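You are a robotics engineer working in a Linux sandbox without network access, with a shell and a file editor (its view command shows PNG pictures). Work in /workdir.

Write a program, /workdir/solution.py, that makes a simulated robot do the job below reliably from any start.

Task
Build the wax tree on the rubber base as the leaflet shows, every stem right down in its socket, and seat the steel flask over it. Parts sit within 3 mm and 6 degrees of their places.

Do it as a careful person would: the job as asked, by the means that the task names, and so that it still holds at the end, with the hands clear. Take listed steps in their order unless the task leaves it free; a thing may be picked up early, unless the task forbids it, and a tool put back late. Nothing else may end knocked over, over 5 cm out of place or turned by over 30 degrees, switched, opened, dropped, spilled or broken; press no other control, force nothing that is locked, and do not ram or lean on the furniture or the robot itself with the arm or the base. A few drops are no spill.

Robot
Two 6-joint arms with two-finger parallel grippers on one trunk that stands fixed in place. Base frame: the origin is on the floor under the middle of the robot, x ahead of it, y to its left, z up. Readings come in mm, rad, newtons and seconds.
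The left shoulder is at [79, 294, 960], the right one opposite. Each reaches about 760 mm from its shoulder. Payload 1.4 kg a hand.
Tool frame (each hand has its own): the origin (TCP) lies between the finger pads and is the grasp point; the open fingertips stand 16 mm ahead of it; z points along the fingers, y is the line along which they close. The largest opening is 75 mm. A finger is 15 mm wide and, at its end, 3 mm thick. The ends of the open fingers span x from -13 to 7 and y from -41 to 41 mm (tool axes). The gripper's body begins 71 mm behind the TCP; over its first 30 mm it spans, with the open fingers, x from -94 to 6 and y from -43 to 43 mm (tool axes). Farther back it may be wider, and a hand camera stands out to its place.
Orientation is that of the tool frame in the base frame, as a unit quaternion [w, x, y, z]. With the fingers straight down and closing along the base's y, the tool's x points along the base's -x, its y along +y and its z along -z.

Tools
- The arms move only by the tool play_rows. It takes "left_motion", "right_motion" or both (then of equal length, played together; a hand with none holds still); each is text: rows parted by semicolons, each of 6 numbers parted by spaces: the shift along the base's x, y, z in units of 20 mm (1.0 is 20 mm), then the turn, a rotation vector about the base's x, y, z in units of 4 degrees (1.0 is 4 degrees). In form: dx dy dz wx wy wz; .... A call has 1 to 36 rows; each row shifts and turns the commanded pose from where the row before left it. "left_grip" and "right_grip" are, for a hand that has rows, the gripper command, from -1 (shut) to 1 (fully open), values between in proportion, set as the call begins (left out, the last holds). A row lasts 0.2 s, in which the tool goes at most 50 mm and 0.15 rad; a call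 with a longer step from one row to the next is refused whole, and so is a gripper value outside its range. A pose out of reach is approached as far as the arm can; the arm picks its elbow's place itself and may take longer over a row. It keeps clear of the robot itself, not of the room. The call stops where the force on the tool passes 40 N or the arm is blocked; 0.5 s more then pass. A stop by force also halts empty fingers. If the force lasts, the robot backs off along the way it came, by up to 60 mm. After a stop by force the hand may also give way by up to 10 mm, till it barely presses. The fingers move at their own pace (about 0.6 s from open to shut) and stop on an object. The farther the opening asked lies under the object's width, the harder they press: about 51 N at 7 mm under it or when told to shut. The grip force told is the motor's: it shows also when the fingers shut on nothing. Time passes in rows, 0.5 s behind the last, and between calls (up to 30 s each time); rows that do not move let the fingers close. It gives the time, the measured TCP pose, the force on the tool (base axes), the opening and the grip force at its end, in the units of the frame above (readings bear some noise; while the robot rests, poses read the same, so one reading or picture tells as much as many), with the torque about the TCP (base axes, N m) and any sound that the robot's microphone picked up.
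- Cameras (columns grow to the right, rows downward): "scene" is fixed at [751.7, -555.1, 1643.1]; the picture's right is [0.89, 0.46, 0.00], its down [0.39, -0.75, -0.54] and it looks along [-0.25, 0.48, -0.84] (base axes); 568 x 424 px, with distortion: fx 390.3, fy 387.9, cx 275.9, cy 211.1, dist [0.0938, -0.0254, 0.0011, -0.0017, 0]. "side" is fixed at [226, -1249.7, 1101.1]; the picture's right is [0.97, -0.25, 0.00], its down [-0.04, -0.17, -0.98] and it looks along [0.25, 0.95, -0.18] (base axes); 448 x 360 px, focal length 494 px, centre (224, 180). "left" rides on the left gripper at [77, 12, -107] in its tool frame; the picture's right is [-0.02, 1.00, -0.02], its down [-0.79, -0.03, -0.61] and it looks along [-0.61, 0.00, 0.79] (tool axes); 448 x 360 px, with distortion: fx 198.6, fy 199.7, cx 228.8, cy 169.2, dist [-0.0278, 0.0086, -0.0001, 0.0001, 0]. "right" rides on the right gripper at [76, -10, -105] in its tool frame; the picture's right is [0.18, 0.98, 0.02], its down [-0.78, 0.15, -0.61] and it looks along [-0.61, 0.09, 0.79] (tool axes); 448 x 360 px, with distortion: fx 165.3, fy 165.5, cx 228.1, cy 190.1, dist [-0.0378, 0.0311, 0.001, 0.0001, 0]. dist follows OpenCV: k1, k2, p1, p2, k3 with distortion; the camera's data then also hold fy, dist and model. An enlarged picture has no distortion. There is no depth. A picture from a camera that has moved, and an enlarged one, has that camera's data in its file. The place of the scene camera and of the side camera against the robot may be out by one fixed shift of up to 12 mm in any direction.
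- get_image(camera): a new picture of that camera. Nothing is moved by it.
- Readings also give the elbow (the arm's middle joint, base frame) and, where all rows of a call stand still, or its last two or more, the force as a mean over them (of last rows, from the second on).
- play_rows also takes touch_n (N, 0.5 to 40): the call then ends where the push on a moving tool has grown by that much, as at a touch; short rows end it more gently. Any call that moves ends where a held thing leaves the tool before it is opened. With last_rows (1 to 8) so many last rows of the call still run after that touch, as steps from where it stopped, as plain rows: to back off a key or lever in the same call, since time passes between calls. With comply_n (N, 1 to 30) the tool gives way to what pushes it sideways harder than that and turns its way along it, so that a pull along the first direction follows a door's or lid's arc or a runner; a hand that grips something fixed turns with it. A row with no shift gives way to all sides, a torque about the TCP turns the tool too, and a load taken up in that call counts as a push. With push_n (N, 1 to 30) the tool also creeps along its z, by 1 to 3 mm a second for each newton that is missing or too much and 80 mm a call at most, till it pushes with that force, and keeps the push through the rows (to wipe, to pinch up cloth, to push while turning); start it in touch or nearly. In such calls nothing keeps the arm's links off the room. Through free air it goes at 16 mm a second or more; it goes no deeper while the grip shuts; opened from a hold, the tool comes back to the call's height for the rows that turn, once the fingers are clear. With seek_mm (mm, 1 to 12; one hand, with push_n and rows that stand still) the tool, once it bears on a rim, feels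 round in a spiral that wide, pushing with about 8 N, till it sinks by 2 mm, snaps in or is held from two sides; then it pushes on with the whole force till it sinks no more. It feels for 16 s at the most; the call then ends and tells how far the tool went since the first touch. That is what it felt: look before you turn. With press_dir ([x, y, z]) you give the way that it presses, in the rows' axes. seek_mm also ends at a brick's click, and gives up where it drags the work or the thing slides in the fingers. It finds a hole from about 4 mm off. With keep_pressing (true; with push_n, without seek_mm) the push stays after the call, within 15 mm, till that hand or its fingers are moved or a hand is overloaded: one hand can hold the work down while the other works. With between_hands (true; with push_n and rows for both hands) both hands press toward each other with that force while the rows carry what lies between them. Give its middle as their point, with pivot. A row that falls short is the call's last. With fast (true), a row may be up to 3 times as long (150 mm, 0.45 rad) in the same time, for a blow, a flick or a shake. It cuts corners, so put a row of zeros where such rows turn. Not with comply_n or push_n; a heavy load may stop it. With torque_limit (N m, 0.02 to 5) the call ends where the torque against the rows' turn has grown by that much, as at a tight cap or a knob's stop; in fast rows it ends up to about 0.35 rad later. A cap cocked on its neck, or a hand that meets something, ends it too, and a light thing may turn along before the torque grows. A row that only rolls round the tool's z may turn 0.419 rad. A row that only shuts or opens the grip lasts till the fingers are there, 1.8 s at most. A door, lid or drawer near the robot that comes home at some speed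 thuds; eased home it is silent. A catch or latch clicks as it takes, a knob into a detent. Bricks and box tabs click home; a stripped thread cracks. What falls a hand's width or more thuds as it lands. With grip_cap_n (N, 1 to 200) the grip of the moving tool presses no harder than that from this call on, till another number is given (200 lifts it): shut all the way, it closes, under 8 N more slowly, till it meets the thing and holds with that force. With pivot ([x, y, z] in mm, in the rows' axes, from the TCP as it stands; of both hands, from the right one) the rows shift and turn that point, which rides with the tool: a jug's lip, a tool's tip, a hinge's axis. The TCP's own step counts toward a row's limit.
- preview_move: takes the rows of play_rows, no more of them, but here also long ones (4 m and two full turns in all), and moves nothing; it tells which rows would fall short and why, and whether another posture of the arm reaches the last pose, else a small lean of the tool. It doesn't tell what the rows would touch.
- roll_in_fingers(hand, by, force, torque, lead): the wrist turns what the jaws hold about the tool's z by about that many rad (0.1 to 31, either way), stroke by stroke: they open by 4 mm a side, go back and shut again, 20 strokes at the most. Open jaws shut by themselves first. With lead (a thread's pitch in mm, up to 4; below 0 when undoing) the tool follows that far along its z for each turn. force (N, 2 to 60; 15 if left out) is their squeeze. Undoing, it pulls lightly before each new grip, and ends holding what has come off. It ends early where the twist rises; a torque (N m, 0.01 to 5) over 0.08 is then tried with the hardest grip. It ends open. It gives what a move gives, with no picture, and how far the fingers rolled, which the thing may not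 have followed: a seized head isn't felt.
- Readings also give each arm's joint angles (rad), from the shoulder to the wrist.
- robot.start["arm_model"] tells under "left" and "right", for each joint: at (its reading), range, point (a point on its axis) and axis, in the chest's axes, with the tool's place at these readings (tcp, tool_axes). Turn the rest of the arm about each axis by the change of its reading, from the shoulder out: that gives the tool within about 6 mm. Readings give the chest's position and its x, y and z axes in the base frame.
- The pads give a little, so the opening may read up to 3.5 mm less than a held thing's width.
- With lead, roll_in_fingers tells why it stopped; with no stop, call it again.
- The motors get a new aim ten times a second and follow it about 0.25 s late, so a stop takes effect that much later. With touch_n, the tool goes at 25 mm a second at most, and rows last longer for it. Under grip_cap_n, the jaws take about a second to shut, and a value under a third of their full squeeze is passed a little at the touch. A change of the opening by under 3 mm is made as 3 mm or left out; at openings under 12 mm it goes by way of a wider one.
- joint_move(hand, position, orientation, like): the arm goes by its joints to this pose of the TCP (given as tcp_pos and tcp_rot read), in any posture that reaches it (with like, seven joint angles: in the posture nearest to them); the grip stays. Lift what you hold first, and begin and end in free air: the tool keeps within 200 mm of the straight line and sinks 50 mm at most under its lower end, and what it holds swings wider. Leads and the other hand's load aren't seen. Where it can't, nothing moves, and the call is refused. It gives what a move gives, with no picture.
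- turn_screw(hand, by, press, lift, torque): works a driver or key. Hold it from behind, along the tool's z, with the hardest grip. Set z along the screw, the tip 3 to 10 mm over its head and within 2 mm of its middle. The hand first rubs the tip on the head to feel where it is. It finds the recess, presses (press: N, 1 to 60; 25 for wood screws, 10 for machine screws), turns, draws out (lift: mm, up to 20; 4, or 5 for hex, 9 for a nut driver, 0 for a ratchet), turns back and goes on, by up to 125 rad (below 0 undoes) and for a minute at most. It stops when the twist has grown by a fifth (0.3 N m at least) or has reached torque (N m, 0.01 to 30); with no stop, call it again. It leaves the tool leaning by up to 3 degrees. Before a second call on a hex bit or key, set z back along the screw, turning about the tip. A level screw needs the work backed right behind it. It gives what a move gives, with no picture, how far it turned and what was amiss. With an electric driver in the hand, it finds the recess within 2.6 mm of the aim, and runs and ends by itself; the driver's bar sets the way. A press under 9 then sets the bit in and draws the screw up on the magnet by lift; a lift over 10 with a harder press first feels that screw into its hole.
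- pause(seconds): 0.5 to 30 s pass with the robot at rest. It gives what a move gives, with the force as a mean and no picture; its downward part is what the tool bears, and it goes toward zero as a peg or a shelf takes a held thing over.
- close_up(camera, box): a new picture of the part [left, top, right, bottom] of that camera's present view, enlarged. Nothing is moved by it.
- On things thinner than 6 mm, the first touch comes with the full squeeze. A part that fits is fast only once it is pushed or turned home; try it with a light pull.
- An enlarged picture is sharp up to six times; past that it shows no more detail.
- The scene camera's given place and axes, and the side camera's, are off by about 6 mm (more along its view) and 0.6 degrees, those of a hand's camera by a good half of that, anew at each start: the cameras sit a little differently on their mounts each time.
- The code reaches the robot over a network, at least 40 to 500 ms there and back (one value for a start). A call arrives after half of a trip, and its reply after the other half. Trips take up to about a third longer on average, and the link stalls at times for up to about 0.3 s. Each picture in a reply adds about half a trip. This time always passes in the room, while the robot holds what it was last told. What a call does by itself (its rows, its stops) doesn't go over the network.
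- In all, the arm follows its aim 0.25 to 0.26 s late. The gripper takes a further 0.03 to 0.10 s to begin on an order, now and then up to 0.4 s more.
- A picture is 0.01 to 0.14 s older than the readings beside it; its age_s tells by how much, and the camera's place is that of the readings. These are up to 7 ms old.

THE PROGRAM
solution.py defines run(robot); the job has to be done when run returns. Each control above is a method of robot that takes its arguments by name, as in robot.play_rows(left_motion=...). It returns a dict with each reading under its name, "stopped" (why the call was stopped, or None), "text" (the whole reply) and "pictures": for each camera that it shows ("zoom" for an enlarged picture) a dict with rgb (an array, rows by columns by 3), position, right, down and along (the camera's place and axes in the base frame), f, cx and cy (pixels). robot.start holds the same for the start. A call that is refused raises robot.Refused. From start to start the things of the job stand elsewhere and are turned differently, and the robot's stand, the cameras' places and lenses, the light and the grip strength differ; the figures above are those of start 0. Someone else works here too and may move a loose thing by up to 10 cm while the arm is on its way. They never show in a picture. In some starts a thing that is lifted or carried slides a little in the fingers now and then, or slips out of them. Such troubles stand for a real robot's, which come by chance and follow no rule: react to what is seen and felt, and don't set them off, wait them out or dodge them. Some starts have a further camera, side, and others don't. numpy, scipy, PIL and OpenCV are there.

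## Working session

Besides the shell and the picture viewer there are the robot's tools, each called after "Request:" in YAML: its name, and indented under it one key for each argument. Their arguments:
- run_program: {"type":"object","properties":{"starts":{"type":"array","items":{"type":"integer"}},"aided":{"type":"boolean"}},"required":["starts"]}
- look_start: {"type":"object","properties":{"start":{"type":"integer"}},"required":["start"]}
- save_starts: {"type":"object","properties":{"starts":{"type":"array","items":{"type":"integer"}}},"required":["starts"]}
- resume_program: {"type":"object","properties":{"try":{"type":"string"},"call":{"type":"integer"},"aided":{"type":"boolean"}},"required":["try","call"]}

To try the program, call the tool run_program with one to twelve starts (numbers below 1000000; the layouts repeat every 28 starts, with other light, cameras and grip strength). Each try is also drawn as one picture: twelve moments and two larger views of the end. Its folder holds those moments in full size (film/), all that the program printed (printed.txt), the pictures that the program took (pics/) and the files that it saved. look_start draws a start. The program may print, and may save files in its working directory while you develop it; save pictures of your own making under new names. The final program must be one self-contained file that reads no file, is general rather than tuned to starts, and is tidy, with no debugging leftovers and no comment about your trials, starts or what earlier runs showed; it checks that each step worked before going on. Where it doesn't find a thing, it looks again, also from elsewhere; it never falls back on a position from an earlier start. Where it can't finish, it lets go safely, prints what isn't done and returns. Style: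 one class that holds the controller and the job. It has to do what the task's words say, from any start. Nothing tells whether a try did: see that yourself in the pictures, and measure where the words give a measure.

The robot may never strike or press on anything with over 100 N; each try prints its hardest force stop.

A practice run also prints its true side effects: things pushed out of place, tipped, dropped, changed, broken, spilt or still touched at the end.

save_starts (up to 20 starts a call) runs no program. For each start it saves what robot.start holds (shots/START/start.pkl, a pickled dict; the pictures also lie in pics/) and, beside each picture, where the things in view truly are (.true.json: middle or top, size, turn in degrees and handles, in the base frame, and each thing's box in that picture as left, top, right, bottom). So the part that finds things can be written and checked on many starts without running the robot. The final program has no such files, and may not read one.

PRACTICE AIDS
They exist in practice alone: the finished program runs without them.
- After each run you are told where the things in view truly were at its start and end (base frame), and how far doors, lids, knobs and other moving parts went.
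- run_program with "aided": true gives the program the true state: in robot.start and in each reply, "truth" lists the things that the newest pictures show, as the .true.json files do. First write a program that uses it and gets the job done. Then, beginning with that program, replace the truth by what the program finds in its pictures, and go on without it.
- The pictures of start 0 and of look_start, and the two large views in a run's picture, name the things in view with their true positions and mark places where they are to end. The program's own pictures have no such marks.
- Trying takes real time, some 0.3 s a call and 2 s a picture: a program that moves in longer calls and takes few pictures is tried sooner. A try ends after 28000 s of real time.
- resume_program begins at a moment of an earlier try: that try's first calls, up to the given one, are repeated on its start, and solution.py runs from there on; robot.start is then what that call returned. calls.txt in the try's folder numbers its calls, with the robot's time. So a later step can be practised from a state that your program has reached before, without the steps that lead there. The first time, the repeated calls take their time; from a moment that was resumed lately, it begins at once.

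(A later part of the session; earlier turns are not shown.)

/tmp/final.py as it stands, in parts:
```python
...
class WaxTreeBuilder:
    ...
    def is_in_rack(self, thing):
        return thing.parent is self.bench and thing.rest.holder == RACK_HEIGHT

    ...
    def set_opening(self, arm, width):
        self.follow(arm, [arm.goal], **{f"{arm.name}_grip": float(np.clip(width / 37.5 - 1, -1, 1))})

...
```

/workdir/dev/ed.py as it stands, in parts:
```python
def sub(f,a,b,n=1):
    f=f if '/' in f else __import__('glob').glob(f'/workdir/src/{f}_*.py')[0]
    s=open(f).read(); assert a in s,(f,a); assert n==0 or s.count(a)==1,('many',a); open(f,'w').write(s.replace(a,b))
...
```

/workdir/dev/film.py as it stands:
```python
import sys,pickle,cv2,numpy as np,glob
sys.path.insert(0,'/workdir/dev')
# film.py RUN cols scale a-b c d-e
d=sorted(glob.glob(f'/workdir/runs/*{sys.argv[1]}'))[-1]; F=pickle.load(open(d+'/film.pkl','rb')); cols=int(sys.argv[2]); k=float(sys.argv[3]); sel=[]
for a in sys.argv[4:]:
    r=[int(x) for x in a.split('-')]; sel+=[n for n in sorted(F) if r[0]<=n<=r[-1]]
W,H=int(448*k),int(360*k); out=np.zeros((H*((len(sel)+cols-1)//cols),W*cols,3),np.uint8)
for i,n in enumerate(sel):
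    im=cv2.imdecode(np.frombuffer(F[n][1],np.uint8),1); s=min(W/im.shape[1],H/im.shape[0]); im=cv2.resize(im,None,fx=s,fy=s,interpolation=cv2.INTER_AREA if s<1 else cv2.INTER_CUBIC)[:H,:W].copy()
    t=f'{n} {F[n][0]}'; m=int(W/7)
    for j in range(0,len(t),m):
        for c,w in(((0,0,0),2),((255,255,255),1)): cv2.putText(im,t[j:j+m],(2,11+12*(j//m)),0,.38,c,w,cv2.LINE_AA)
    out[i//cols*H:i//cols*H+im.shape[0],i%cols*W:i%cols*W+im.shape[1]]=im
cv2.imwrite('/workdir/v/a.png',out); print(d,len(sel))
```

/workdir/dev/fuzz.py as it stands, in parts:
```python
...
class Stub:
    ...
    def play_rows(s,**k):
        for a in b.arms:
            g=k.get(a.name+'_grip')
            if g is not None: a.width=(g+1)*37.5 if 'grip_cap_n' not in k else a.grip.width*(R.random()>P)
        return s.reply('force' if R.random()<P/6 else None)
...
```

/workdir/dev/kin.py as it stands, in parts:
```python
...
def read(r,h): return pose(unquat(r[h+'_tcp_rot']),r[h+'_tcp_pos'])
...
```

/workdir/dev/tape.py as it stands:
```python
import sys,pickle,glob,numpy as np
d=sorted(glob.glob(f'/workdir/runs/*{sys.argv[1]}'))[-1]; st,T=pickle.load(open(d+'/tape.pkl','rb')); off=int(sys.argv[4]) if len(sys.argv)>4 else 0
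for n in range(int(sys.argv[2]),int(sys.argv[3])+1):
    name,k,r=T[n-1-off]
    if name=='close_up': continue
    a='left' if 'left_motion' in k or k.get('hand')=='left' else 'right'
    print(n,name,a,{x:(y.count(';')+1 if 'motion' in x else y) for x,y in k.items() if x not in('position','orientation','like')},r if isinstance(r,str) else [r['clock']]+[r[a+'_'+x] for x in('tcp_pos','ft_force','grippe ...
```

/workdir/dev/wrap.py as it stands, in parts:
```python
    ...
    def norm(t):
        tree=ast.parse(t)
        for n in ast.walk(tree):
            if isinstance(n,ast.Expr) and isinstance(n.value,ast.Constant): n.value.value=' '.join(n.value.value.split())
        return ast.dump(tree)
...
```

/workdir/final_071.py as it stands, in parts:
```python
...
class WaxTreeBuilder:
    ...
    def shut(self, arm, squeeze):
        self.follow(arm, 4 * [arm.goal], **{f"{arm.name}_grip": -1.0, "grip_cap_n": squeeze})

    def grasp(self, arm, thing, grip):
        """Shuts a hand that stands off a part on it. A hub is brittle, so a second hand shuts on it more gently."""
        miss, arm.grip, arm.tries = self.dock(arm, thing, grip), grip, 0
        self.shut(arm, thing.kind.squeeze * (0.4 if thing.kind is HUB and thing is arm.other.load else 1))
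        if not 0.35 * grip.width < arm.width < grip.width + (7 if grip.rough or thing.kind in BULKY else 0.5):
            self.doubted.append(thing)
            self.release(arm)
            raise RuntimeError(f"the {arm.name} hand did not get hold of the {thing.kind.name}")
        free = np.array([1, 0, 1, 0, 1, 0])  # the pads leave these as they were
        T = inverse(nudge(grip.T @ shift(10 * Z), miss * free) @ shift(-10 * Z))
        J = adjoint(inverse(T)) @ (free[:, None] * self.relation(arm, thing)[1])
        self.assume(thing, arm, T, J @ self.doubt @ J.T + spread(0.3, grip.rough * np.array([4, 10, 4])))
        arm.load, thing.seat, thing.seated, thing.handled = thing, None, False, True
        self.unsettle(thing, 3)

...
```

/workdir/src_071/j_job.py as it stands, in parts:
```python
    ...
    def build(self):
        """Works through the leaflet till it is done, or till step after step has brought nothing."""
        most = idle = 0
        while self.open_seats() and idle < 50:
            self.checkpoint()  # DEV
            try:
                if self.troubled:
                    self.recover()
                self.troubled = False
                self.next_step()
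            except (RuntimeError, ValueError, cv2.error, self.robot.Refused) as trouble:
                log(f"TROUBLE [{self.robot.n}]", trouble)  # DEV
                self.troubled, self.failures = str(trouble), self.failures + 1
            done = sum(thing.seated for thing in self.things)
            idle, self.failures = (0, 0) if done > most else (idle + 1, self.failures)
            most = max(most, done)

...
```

```bash
cd /workdir; cat > dev/shut_test.py <<'EOF'
import numpy as np
MODE="direct"; N=90
def run(robot):
    rng=np.random.default_rng(1); back=-np.array([0.1,0.36,-0.93]); still="0 0 0 0 0 0"
    row=lambda p,w=(0,0,0): " ".join(f"{v:.5f}" for v in np.r_[np.round(p,1)/20,np.array(w)/4])
    off,yaw=np.zeros(3),0; out=[]
    for i in range(N):
        if i:
            robot.play_rows(left_motion=still+";"+still,left_grip=26.6/37.5-1)
            new,ny=rng.uniform(-1.5,1.5,3).round(1),rng.uniform(-4,4)
            r=robot.play_rows(left_motion=";".join([row(6*back)]*2+[row(new-off,(0,0,ny-yaw))]+[row(-np.round(6*back,1)/2)]*0+[row(-6*back)]*2+[still])); off,yaw=new,ny
        else: r=robot.start
        p=np.array(r["left_tcp_pos"])
        for g,cap,n in {"direct":[(-1,20,5)],"gentle":[(-1,5,8),(-1,20,3)],"staged":[(13/37.5-1,20,2),(-1,20,5)]}[MODE]:
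            r=robot.play_rows(left_motion=";".join(n*[still]),left_grip=g,grip_cap_n=cap)
            if r["stopped"]: print(i,g,cap,r["stopped"][:80],r["left_gripper_width"]); break
        if r["stopped"]: break
        out.append([r["left_gripper_width"],r["left_gripper_force"],*(r["left_tcp_pos"]-p),np.linalg.norm(r["left_ft_force"])])
    print(len(out)); print(np.percentile(out,[0,10,50,90,100],axis=0).round(1) if out else "")
EOF
cp dev/shut_test.py solution.py; cat > /tmp/s2.py <<'EOF'
exec(open('/tmp/s.py').read().split("D=np")[0])
for lo,hi in ((0.5,2.4),(2.4,3.3),(3.3,5.9),(5.9,7.2),(7.2,8.4),(8.4,10.5),(10.5,14)):
    f=np.array([r[6] for r in rows if lo<r[4]<=hi and r[5]==20])
    if len(f): print(lo,hi,len(f),np.percentile(f,[0,10,50,90,99,100]).round(0))
EOF
python3 /tmp/s2.py
```

```text
0.5 2.4 386 [16. 19. 22. 33. 37. 38.]
2.4 3.3 16 [18. 19. 22. 23. 23. 24.]
3.3 5.9 315 [17. 19. 22. 23. 24. 25.]
5.9 7.2 5 [38. 39. 40. 43. 44. 44.]
7.2 8.4 322 [17. 22. 41. 46. 48. 48.]
8.4 10.5 427 [16. 18. 26. 33. 35. 36.]
```

Request:
resume_program:
  try: "071_start157"
  call: 664

```text
start 157: the program ran to its end; ended at 1164 s after 1 calls; force stops 1, the hardest at 758 N; side effects: tree crown0 on the floor; picture: runs/075_start157/film.png
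truly, at the start (base frame, mm): rubber sprue base middle [544.0, -108.0, 752.0], turned -101.0 degrees; square wax sprue middle [477.0, -247.0, 810.0], turned 146.0 degrees; wax sprue hub middle [460.0, -376.0, 758.0], turned 57.0 degrees; signet ring pattern middle [615.0, 78.0, 745.0], turned 62.0 degrees; signet ring pattern middle [443.0, -113.0, 745.0], turned 22.0 degrees; signet ring pattern middle [672.0, 255.0, 745.0], turned 139.0 degrees; signet ring pattern middle [547.0, -3.0, 745.0], turned -70.0 degrees; wax sprue hub middle [376.0, -210.0, 758.0], turned 114.0 degrees; wide band pattern middle [470.0, 160.0, 766.0], turned -31.0 degrees; wide band pattern middle [522.0, 204.0, 766.0], turned -71.0 degrees; wide band pattern middle [470.0, 116.0, 766.0], turned 121.0 degrees; wide band pattern middle [522.0, 160.0, 766.0], turned -1.0 degrees; wax sprue hub middle [371.0, -81.0, 758.0], turned 139.0 degrees; solitaire pattern middle [470.0, 204.0, 767.0], turned 96.0 degrees; solitaire pattern middle [470.0, 72.0, 767.0], turned 106.0 degrees; solitaire pattern middle [522.0, 116.0, 767.0], turned 16.0 degrees
truly, at the end (base frame, mm): rubber sprue base middle [351.0, 0.0, 752.0], turned -136.0 degrees; square wax sprue middle [351.0, 0.0, 808.0], turned 135.0 degrees; wax sprue hub middle [351.0, 0.0, 814.0], turned 46.0 degrees; signet ring pattern middle [367.0, -17.0, 785.0], turned -46.0 degrees; signet ring pattern middle [335.0, -16.0, 785.0], turned 44.0 degrees; signet ring pattern middle [335.0, 16.0, 785.0], turned 134.0 degrees; signet ring pattern middle [367.0, 16.0, 785.0], turned 44.0 degrees; wax sprue hub middle [351.0, 0.0, 780.0], turned 134.0 degrees; wide band pattern middle [366.0, 15.0, 818.0], turned 46.0 degrees; wide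 band pattern middle [578.0, 69.0, 750.0], turned -89.0 degrees; wide band pattern middle [336.0, -16.0, 818.0], turned 46.0 degrees; wide band pattern middle [445.0, 176.0, 766.0], turned -7.0 degrees; wax sprue hub middle [371.0, -81.0, 758.0], turned 139.0 degrees; solitaire pattern middle [50.0, 264.0, 262.0], turned -23.0 degrees; solitaire pattern middle [662.0, -49.0, 744.0], turned -132.0 degrees; solitaire pattern middle [523.0, 116.0, 767.0], turned -42.0 degrees
0 -1 20 stopped in row 1 (left hand): the force on the tool passed its limit at 758 N (t 15.6
0
```

```bash
cd /workdir && sed -e 's/        if i:/        if 1:/' -e 's/N=90/N=150/' dev/shut_test.py > solution.py
```

```text
(no output)
```

Request:
resume_program:
  try: "071_start157"
  call: 664

```text
start 157: the program ran to its end; ended at 2075 s after 450 calls; force stops 0; side effects: white lead b on the floor; white lead b was pushed out of place; picture: runs/076_start157/film.png
truly, at the start (base frame, mm): rubber sprue base middle [544.0, -108.0, 752.0], turned -101.0 degrees; square wax sprue middle [477.0, -247.0, 810.0], turned 146.0 degrees; wax sprue hub middle [460.0, -376.0, 758.0], turned 57.0 degrees; signet ring pattern middle [615.0, 78.0, 745.0], turned 62.0 degrees; signet ring pattern middle [443.0, -113.0, 745.0], turned 22.0 degrees; signet ring pattern middle [672.0, 255.0, 745.0], turned 139.0 degrees; signet ring pattern middle [547.0, -3.0, 745.0], turned -70.0 degrees; wax sprue hub middle [376.0, -210.0, 758.0], turned 114.0 degrees; wide band pattern middle [470.0, 160.0, 766.0], turned -31.0 degrees; wide band pattern middle [522.0, 204.0, 766.0], turned -71.0 degrees; wide band pattern middle [470.0, 116.0, 766.0], turned 121.0 degrees; wide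 band pattern middle [522.0, 160.0, 766.0], turned -1.0 degrees; wax sprue hub middle [371.0, -81.0, 758.0], turned 139.0 degrees; solitaire pattern middle [470.0, 204.0, 767.0], turned 96.0 degrees; solitaire pattern middle [470.0, 72.0, 767.0], turned 106.0 degrees; solitaire pattern middle [522.0, 116.0, 767.0], turned 16.0 degrees
truly, at the end (base frame, mm): rubber sprue base middle [351.0, 0.0, 752.0], turned -136.0 degrees; square wax sprue middle [351.0, 0.0, 808.0], turned 135.0 degrees; wax sprue hub middle [351.0, 0.0, 814.0], turned 46.0 degrees; signet ring pattern middle [367.0, -17.0, 785.0], turned -46.0 degrees; signet ring pattern middle [335.0, -16.0, 785.0], turned 44.0 degrees; signet ring pattern middle [335.0, 16.0, 785.0], turned 134.0 degrees; signet ring pattern middle [367.0, 16.0, 785.0], turned 44.0 degrees; wax sprue hub middle [351.0, 0.0, 780.0], turned 134.0 degrees; wide band pattern middle [366.0, 15.0, 818.0], turned 46.0 degrees; wide band pattern middle [340.0, 354.0, 766.0], turned 16.0 degrees; wide band pattern middle [336.0, -16.0, 818.0], turned 46.0 degrees; wide band pattern middle [379.0, 334.0, 769.0], turned 16.0 degrees; wax sprue hub middle [371.0, -81.0, 758.0], turned 139.0 degrees; solitaire pattern middle [315.0, 308.0, 766.0], turned 151.0 degrees; solitaire pattern middle [431.0, 241.0, 767.0], turned 62.0 degrees; solitaire pattern middle [417.0, 312.0, 768.0], turned 60.0 degrees
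150
[[ 0.   0.  -3.4 -1.3 -6.   0.4]
 [ 0.   0.1 -1.6 -0.3 -3.7  0.6]
 [ 0.   8.4 -0.3  0.3 -1.7  1.3]
 [ 0.   9.7  1.3  1.   0.   2.9]
 [ 0.  10.2  2.6  2.4  1.3  3.8]]
```

```bash
cd /workdir && sed -e 's/MODE="direct"/MODE="gentle"/' -e 's/N=90/N=100/' dev/shut_test.py > solution.py
```

```text
(no output)
```

Request:
resume_program:
  try: "071_start157"
  call: 664

```text
start 157: the program ran to its end; ended at 1986 s after 398 calls; force stops 0; side effects: none; picture: runs/077_start157/film.png
truly, at the start (base frame, mm): rubber sprue base middle [544.0, -108.0, 752.0], turned -101.0 degrees; square wax sprue middle [477.0, -247.0, 810.0], turned 146.0 degrees; wax sprue hub middle [460.0, -376.0, 758.0], turned 57.0 degrees; signet ring pattern middle [615.0, 78.0, 745.0], turned 62.0 degrees; signet ring pattern middle [443.0, -113.0, 745.0], turned 22.0 degrees; signet ring pattern middle [672.0, 255.0, 745.0], turned 139.0 degrees; signet ring pattern middle [547.0, -3.0, 745.0], turned -70.0 degrees; wax sprue hub middle [376.0, -210.0, 758.0], turned 114.0 degrees; wide band pattern middle [470.0, 160.0, 766.0], turned -31.0 degrees; wide band pattern middle [522.0, 204.0, 766.0], turned -71.0 degrees; wide band pattern middle [470.0, 116.0, 766.0], turned 121.0 degrees; wide band pattern middle [522.0, 160.0, 766.0], turned -1.0 degrees; wax sprue hub middle [371.0, -81.0, 758.0], turned 139.0 degrees; solitaire pattern middle [470.0, 204.0, 767.0], turned 96.0 degrees; solitaire pattern middle [470.0, 72.0, 767.0], turned 106.0 degrees; solitaire pattern middle [522.0, 116.0, 767.0], turned 16.0 degrees
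truly, at the end (base frame, mm): rubber sprue base middle [351.0, 0.0, 752.0], turned -136.0 degrees; square wax sprue middle [351.0, 0.0, 808.0], turned 135.0 degrees; wax sprue hub middle [351.0, 0.0, 814.0], turned 46.0 degrees; signet ring pattern middle [367.0, -17.0, 785.0], turned -46.0 degrees; signet ring pattern middle [335.0, -16.0, 785.0], turned 44.0 degrees; signet ring pattern middle [335.0, 16.0, 785.0], turned 134.0 degrees; signet ring pattern middle [367.0, 16.0, 785.0], turned 44.0 degrees; wax sprue hub middle [351.0, 0.0, 780.0], turned 134.0 degrees; wide band pattern middle [366.0, 15.0, 818.0], turned 46.0 degrees; wide band pattern middle [492.0, 217.0, 766.0], turned 0.0 degrees; wide band pattern middle [336.0, -16.0, 818.0], turned 46.0 degrees; wide band pattern middle [496.0, 171.0, 766.0], turned 7.0 degrees; wax sprue hub middle [371.0, -81.0, 758.0], turned 139.0 degrees; solitaire pattern middle [438.0, 211.0, 766.0], turned 97.0 degrees; solitaire pattern middle [458.0, 80.0, 767.0], turned 113.0 degrees; solitaire pattern middle [502.0, 130.0, 767.0], turned 20.0 degrees
100
[[ 0.   0.  -2.7 -1.2 -5.9  0.1]
 [ 0.   0.2 -1.7 -0.3 -3.3  0.7]
 [ 0.2 10.2 -0.1  0.3 -1.2  1.4]
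 [ 7.6 40.1  1.2  0.9  0.1  3. ]
 [ 8.  40.9  3.2  2.3  1.7  4. ]]
```

```bash
cd /workdir && cp final_071.py solution.py; cat lg.sh; grep -n -B14 -A3 "passed its limit" runs/042_start84/printed.txt | cut -c1-170 | grep -v "fit\|meas" | head -50; python3 dev/tape.py 042_start84 626 652 | cut -c1-200; python3 dev/film.py 042_start84 4 0.75 627-629 648-650
```

```text
#!/bin/sh
# lg.sh RUN [from to] : log without measurement lines (or with, in a call range)
d=$(ls -d runs/*$1 | tail -1)
if [ -z "$2" ]; then grep -v '^    ' $d/log.txt; else awk -v a=$2 -v b=$3 'match($0,/\[[0-9]+\]/){n=substr($0,RSTART+1,RLENGTH-2)+0} n>=a&&n<=b' $d/log.txt; fi | sed 's/  */ /g; s/\[ /[/g; s/\.\([] ]\)/\1/g' | cut -c1-170
627 play_rows left {'left_motion': 6} [1050.5, [259.4, 378.2, 754.2], [-0.3, -0.2, 1.3], 17.0, 0.1]
630 play_rows left {'left_motion': 5, 'left_grip': -1.0, 'grip_cap_n': 20} [1052.2, [259.5, 378.3, 754.9], [0.5, 0.3, 0.8], 8.5, 0.1]
631 joint_move left {'hand': 'left'} [1053.1, [259.3, 378.4, 755.0], [-0.7, -0.5, -0.6], 8.5, 0.0]
632 play_rows left {'left_motion': 11} [1056.0, [255.8, 377.8, 786.5], [0.0, 0.4, -0.7], 8.5, 0.0]
633 play_rows left {'left_motion': 36} [1064.0, [346.9, 256.7, 1059.9], [-2.6, 0.3, -1.7], 8.5, 0.0]
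634 play_rows left {'left_motion': 14} [1067.4, [323.8, 234.2, 964.7], [2.8, 1.2, 1.2], 8.5, 0.1]
635 play_rows right {'right_motion': 35} [1075.4, [271.1, -36.2, 961.5], [1.5, 1.3, 0.7], 13.8, 0.1]
636 play_rows right {'right_motion': 2} [1076.5, [271.1, -36.2, 961.5], [2.4, 1.1, 0.5], 13.8, 0.0]
637 play_rows left {'left_motion': 2, 'left_grip': -0.548} [1077.9, [323.7, 234.3, 964.6], [1.8, -0.5, 0.9], 16.5, 0.0]
638 play_rows right {'right_motion': 13} [1081.7, [332.1, 14.7, 916.6], [-2.8, -1.0, 0.7], 13.8, 0.1]
639 play_rows left {'left_motion': 36} [1089.7, [324.6, 368.2, 1053.4], [-0.2, -1.4, 1.2], 16.5, 0.0]
640 play_rows left {'left_motion': 14} [1093.1, [261.2, 362.0, 783.5], [0.0, 0.7, 1.3], 16.5, 0.1]
645 play_rows left {'left_motion': 14} [1099.1, [257.4, 377.1, 761.6], [0.4, 0.6, 1.0], 16.5, 0.1]
648 play_rows left {'left_motion': 5} [1101.3, [257.0, 377.0, 753.9], [-0.5, -0.4, 0.6], 16.5, 0.0]
651 play_rows left {'left_motion': 5, 'left_grip': -1.0, 'grip_cap_n': 20} [1103.0, [260.9, 378.1, 756.1], [1.2, -0.5, 0.1], 8.0, 0.1]
652 joint_move left {'hand': 'left'} [1103.9, [261.1, 377.6, 756.1], [-0.7, -0.8, 0.7], 8.0, 0.0]
/workdir/runs/042_start84 4
```

View /workdir/v/a.png

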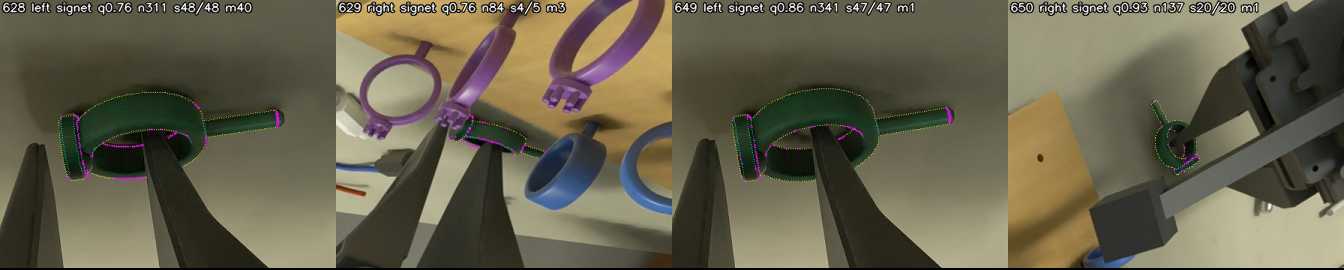

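```bash
cd /workdir && cat > solution.py <<'EOF'
def run(robot):
    for w in (12,0):
        r=robot.play_rows(left_motion=";".join(5*["0 0 0 0 0 0"]),left_grip=w/37.5-1,grip_cap_n=20)
        print(w,r["clock"],r["left_tcp_pos"],r["left_gripper_width"],r["left_gripper_force"],r["left_ft_force"],r["stopped"])
        if r["stopped"]: break
EOF
```

```text
(no output)
```

Request:
resume_program:
  try: "071_start157"
  call: 664

```text
start 157: the program ran to its end; ended at 1167 s after 2 calls; force stops 0; side effects: tree wide1 is still touched; picture: runs/078_start157/film.png
truly, at the start (base frame, mm): rubber sprue base middle [544.0, -108.0, 752.0], turned -101.0 degrees; square wax sprue middle [477.0, -247.0, 810.0], turned 146.0 degrees; wax sprue hub middle [460.0, -376.0, 758.0], turned 57.0 degrees; signet ring pattern middle [615.0, 78.0, 745.0], turned 62.0 degrees; signet ring pattern middle [443.0, -113.0, 745.0], turned 22.0 degrees; signet ring pattern middle [672.0, 255.0, 745.0], turned 139.0 degrees; signet ring pattern middle [547.0, -3.0, 745.0], turned -70.0 degrees; wax sprue hub middle [376.0, -210.0, 758.0], turned 114.0 degrees; wide band pattern middle [470.0, 160.0, 766.0], turned -31.0 degrees; wide band pattern middle [522.0, 204.0, 766.0], turned -71.0 degrees; wide band pattern middle [470.0, 116.0, 766.0], turned 121.0 degrees; wide band pattern middle [522.0, 160.0, 766.0], turned -1.0 degrees; wax sprue hub middle [371.0, -81.0, 758.0], turned 139.0 degrees; solitaire pattern middle [470.0, 204.0, 767.0], turned 96.0 degrees; solitaire pattern middle [470.0, 72.0, 767.0], turned 106.0 degrees; solitaire pattern middle [522.0, 116.0, 767.0], turned 16.0 degrees
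truly, at the end (base frame, mm): rubber sprue base middle [351.0, 0.0, 752.0], turned -136.0 degrees; square wax sprue middle [351.0, 0.0, 808.0], turned 135.0 degrees; wax sprue hub middle [351.0, 0.0, 814.0], turned 46.0 degrees; signet ring pattern middle [367.0, -17.0, 785.0], turned -46.0 degrees; signet ring pattern middle [335.0, -16.0, 785.0], turned 44.0 degrees; signet ring pattern middle [335.0, 16.0, 785.0], turned 134.0 degrees; signet ring pattern middle [367.0, 16.0, 785.0], turned 44.0 degrees; wax sprue hub middle [351.0, 0.0, 780.0], turned 134.0 degrees; wide band pattern middle [366.0, 15.0, 818.0], turned 46.0 degrees; wide band pattern middle [521.0, 204.0, 766.0], turned -71.0 degrees; wide band pattern middle [336.0, -16.0, 818.0], turned 46.0 degrees; wide band pattern middle [522.0, 160.0, 766.0], turned -1.0 degrees; wax sprue hub middle [371.0, -81.0, 758.0], turned 139.0 degrees; solitaire pattern middle [470.0, 204.0, 767.0], turned 96.0 degrees; solitaire pattern middle [470.0, 72.0, 767.0], turned 106.0 degrees; solitaire pattern middle [522.0, 116.0, 767.0], turned 16.0 degrees
12 1164.7 [517.7, 202.8, 786.5] 12.2 0.0 [-1.7, 0.1, -0.5] None
0 1166.7 [518.1, 202.7, 786.7] 7.6 35.5 [0.7, 0.1, -0.2] None
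```

```bash
cd /workdir && cp final_071.py solution.py; python3 - <<'EOF'
import cv2,glob,numpy as np
ims=[]
for d in sorted(glob.glob('runs/071_start*')):
    im=cv2.imread(sorted(glob.glob(d+'/film/*.png'))[-1]); h,w=im.shape[:2]
    im=cv2.resize(im[int(.1*h):int(.8*h),int(.15*w):int(.8*w)],(372,300),interpolation=cv2.INTER_CUBIC); cv2.putText(im,d[-3:],(4,18),0,.6,(0,255,255),2); ims.append(im)
ims+=[0*ims[0]]*2
cv2.imwrite('v/a.png',np.vstack([np.hstack(ims[i:i+4]) for i in (0,4,8)])); print(h,w)
EOF
```

```text
400 640
```

View /workdir/v/a.png

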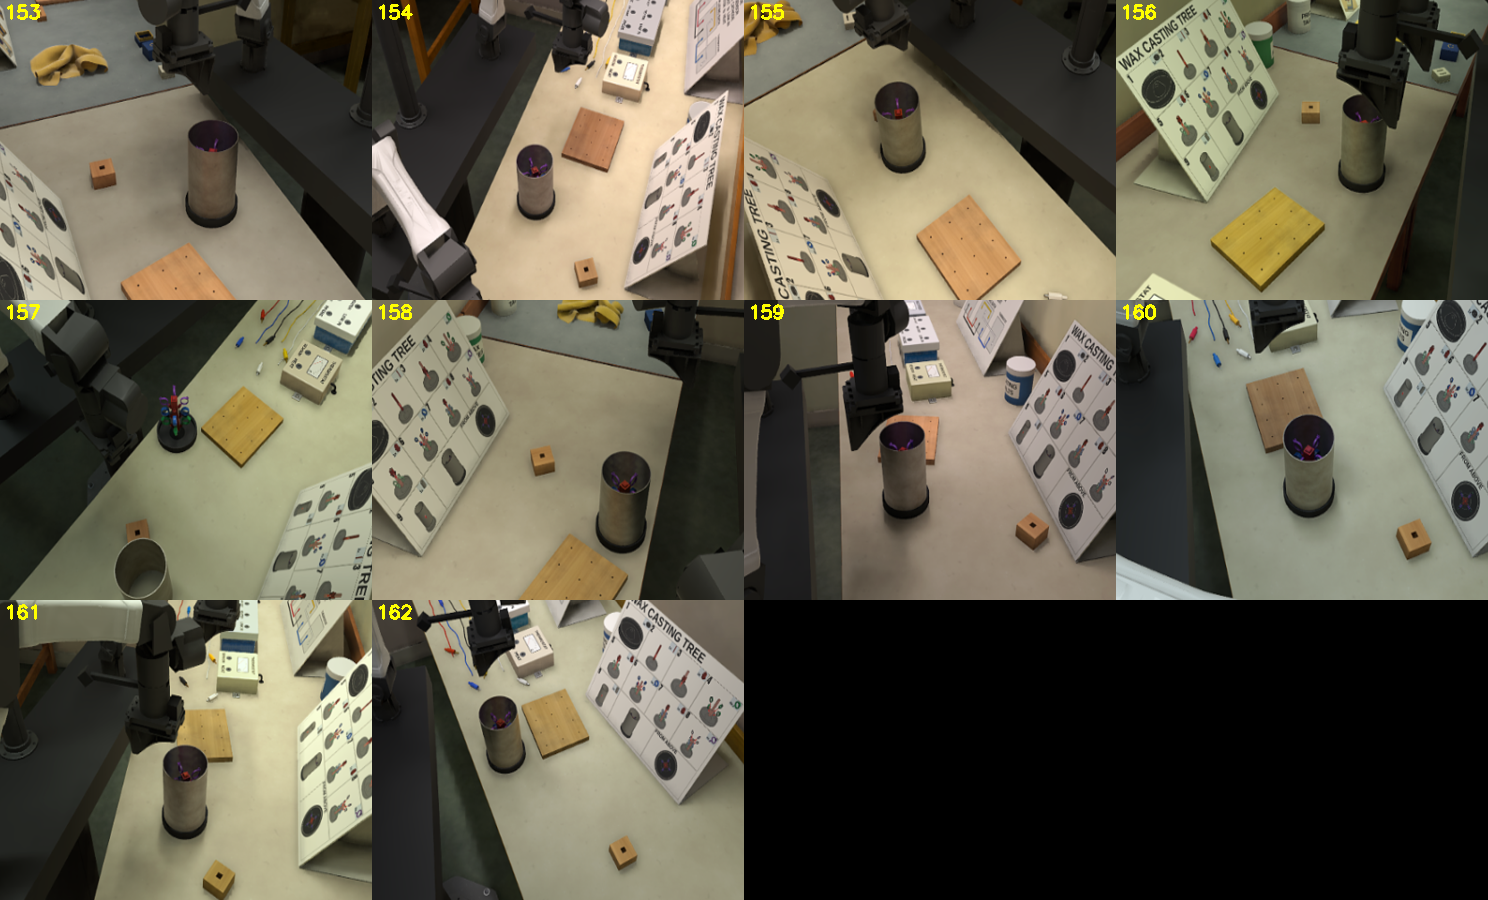

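```bash
cd /workdir && grep -n "def is_in_rack" -A3 src/*.py | cut -c1-170; grep -n "self.troubled, self.failures = " -A3 src/j_job.py | cut -c1-200; python3 - <<'EOF'
exec(open('/workdir/dev/ed.py').read())
sub('h','''grip, 0
        self.shut(arm, thing.kind.squeeze *''','''grip, 0
        if self.is_in_rack(thing):
            # a hand may sink as its fingers begin to move, so they halt once before they touch
            self.set_opening(arm, max(grip.width + 5, 12.5))
        self.shut(arm, thing.kind.squeeze *''')
sub('j','''                self.troubled, self.failures = str(trouble), self.failures + 1
''','''                self.troubled, self.failures = str(trouble), self.failures + 1
                print(f"Setback: {trouble}.")
''')
EOF
python3 final.py && diff final_071.py solution.py; python3 -c "import solution" && cp solution.py final_079.py; for d in runs/071_start*; do echo -n "$(basename $d):$(grep -c joint_move $d/calls.txt) "; done
```

```text
src/e_belief.py:167:    def is_in_rack(self, thing):
src/e_belief.py-168-        return thing.parent is self.bench and thing.rest.holder == RACK_HEIGHT
src/e_belief.py-169-
src/e_belief.py-170-    def known(self, *but):
275:                self.troubled, self.failures = str(trouble), self.failures + 1
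276-            done = sum(thing.seated for thing in self.things)
277-            idle, self.failures = (0, 0) if done > most else (idle + 1, self.failures)
278-            most = max(most, done)
unused globals ['run']
unused attrs set() unused methods {'__init__'}
self attrs undefined set()
2614 lines; over 120/130/140/160: 0 0 0 0
1840a1841,1843
>         if self.is_in_rack(thing):
>             # a hand may sink as its fingers begin to move, so they halt once before they touch
>             self.set_opening(arm, max(grip.width + 5, 12.5))
2586a2590
>                 print(f"Setback: {trouble}.")
071_start153:0 071_start154:2 071_start155:0 071_start156:0 071_start157:1 071_start158:0 071_start159:0 071_start160:0 071_start161:0 071_start162:0 
```

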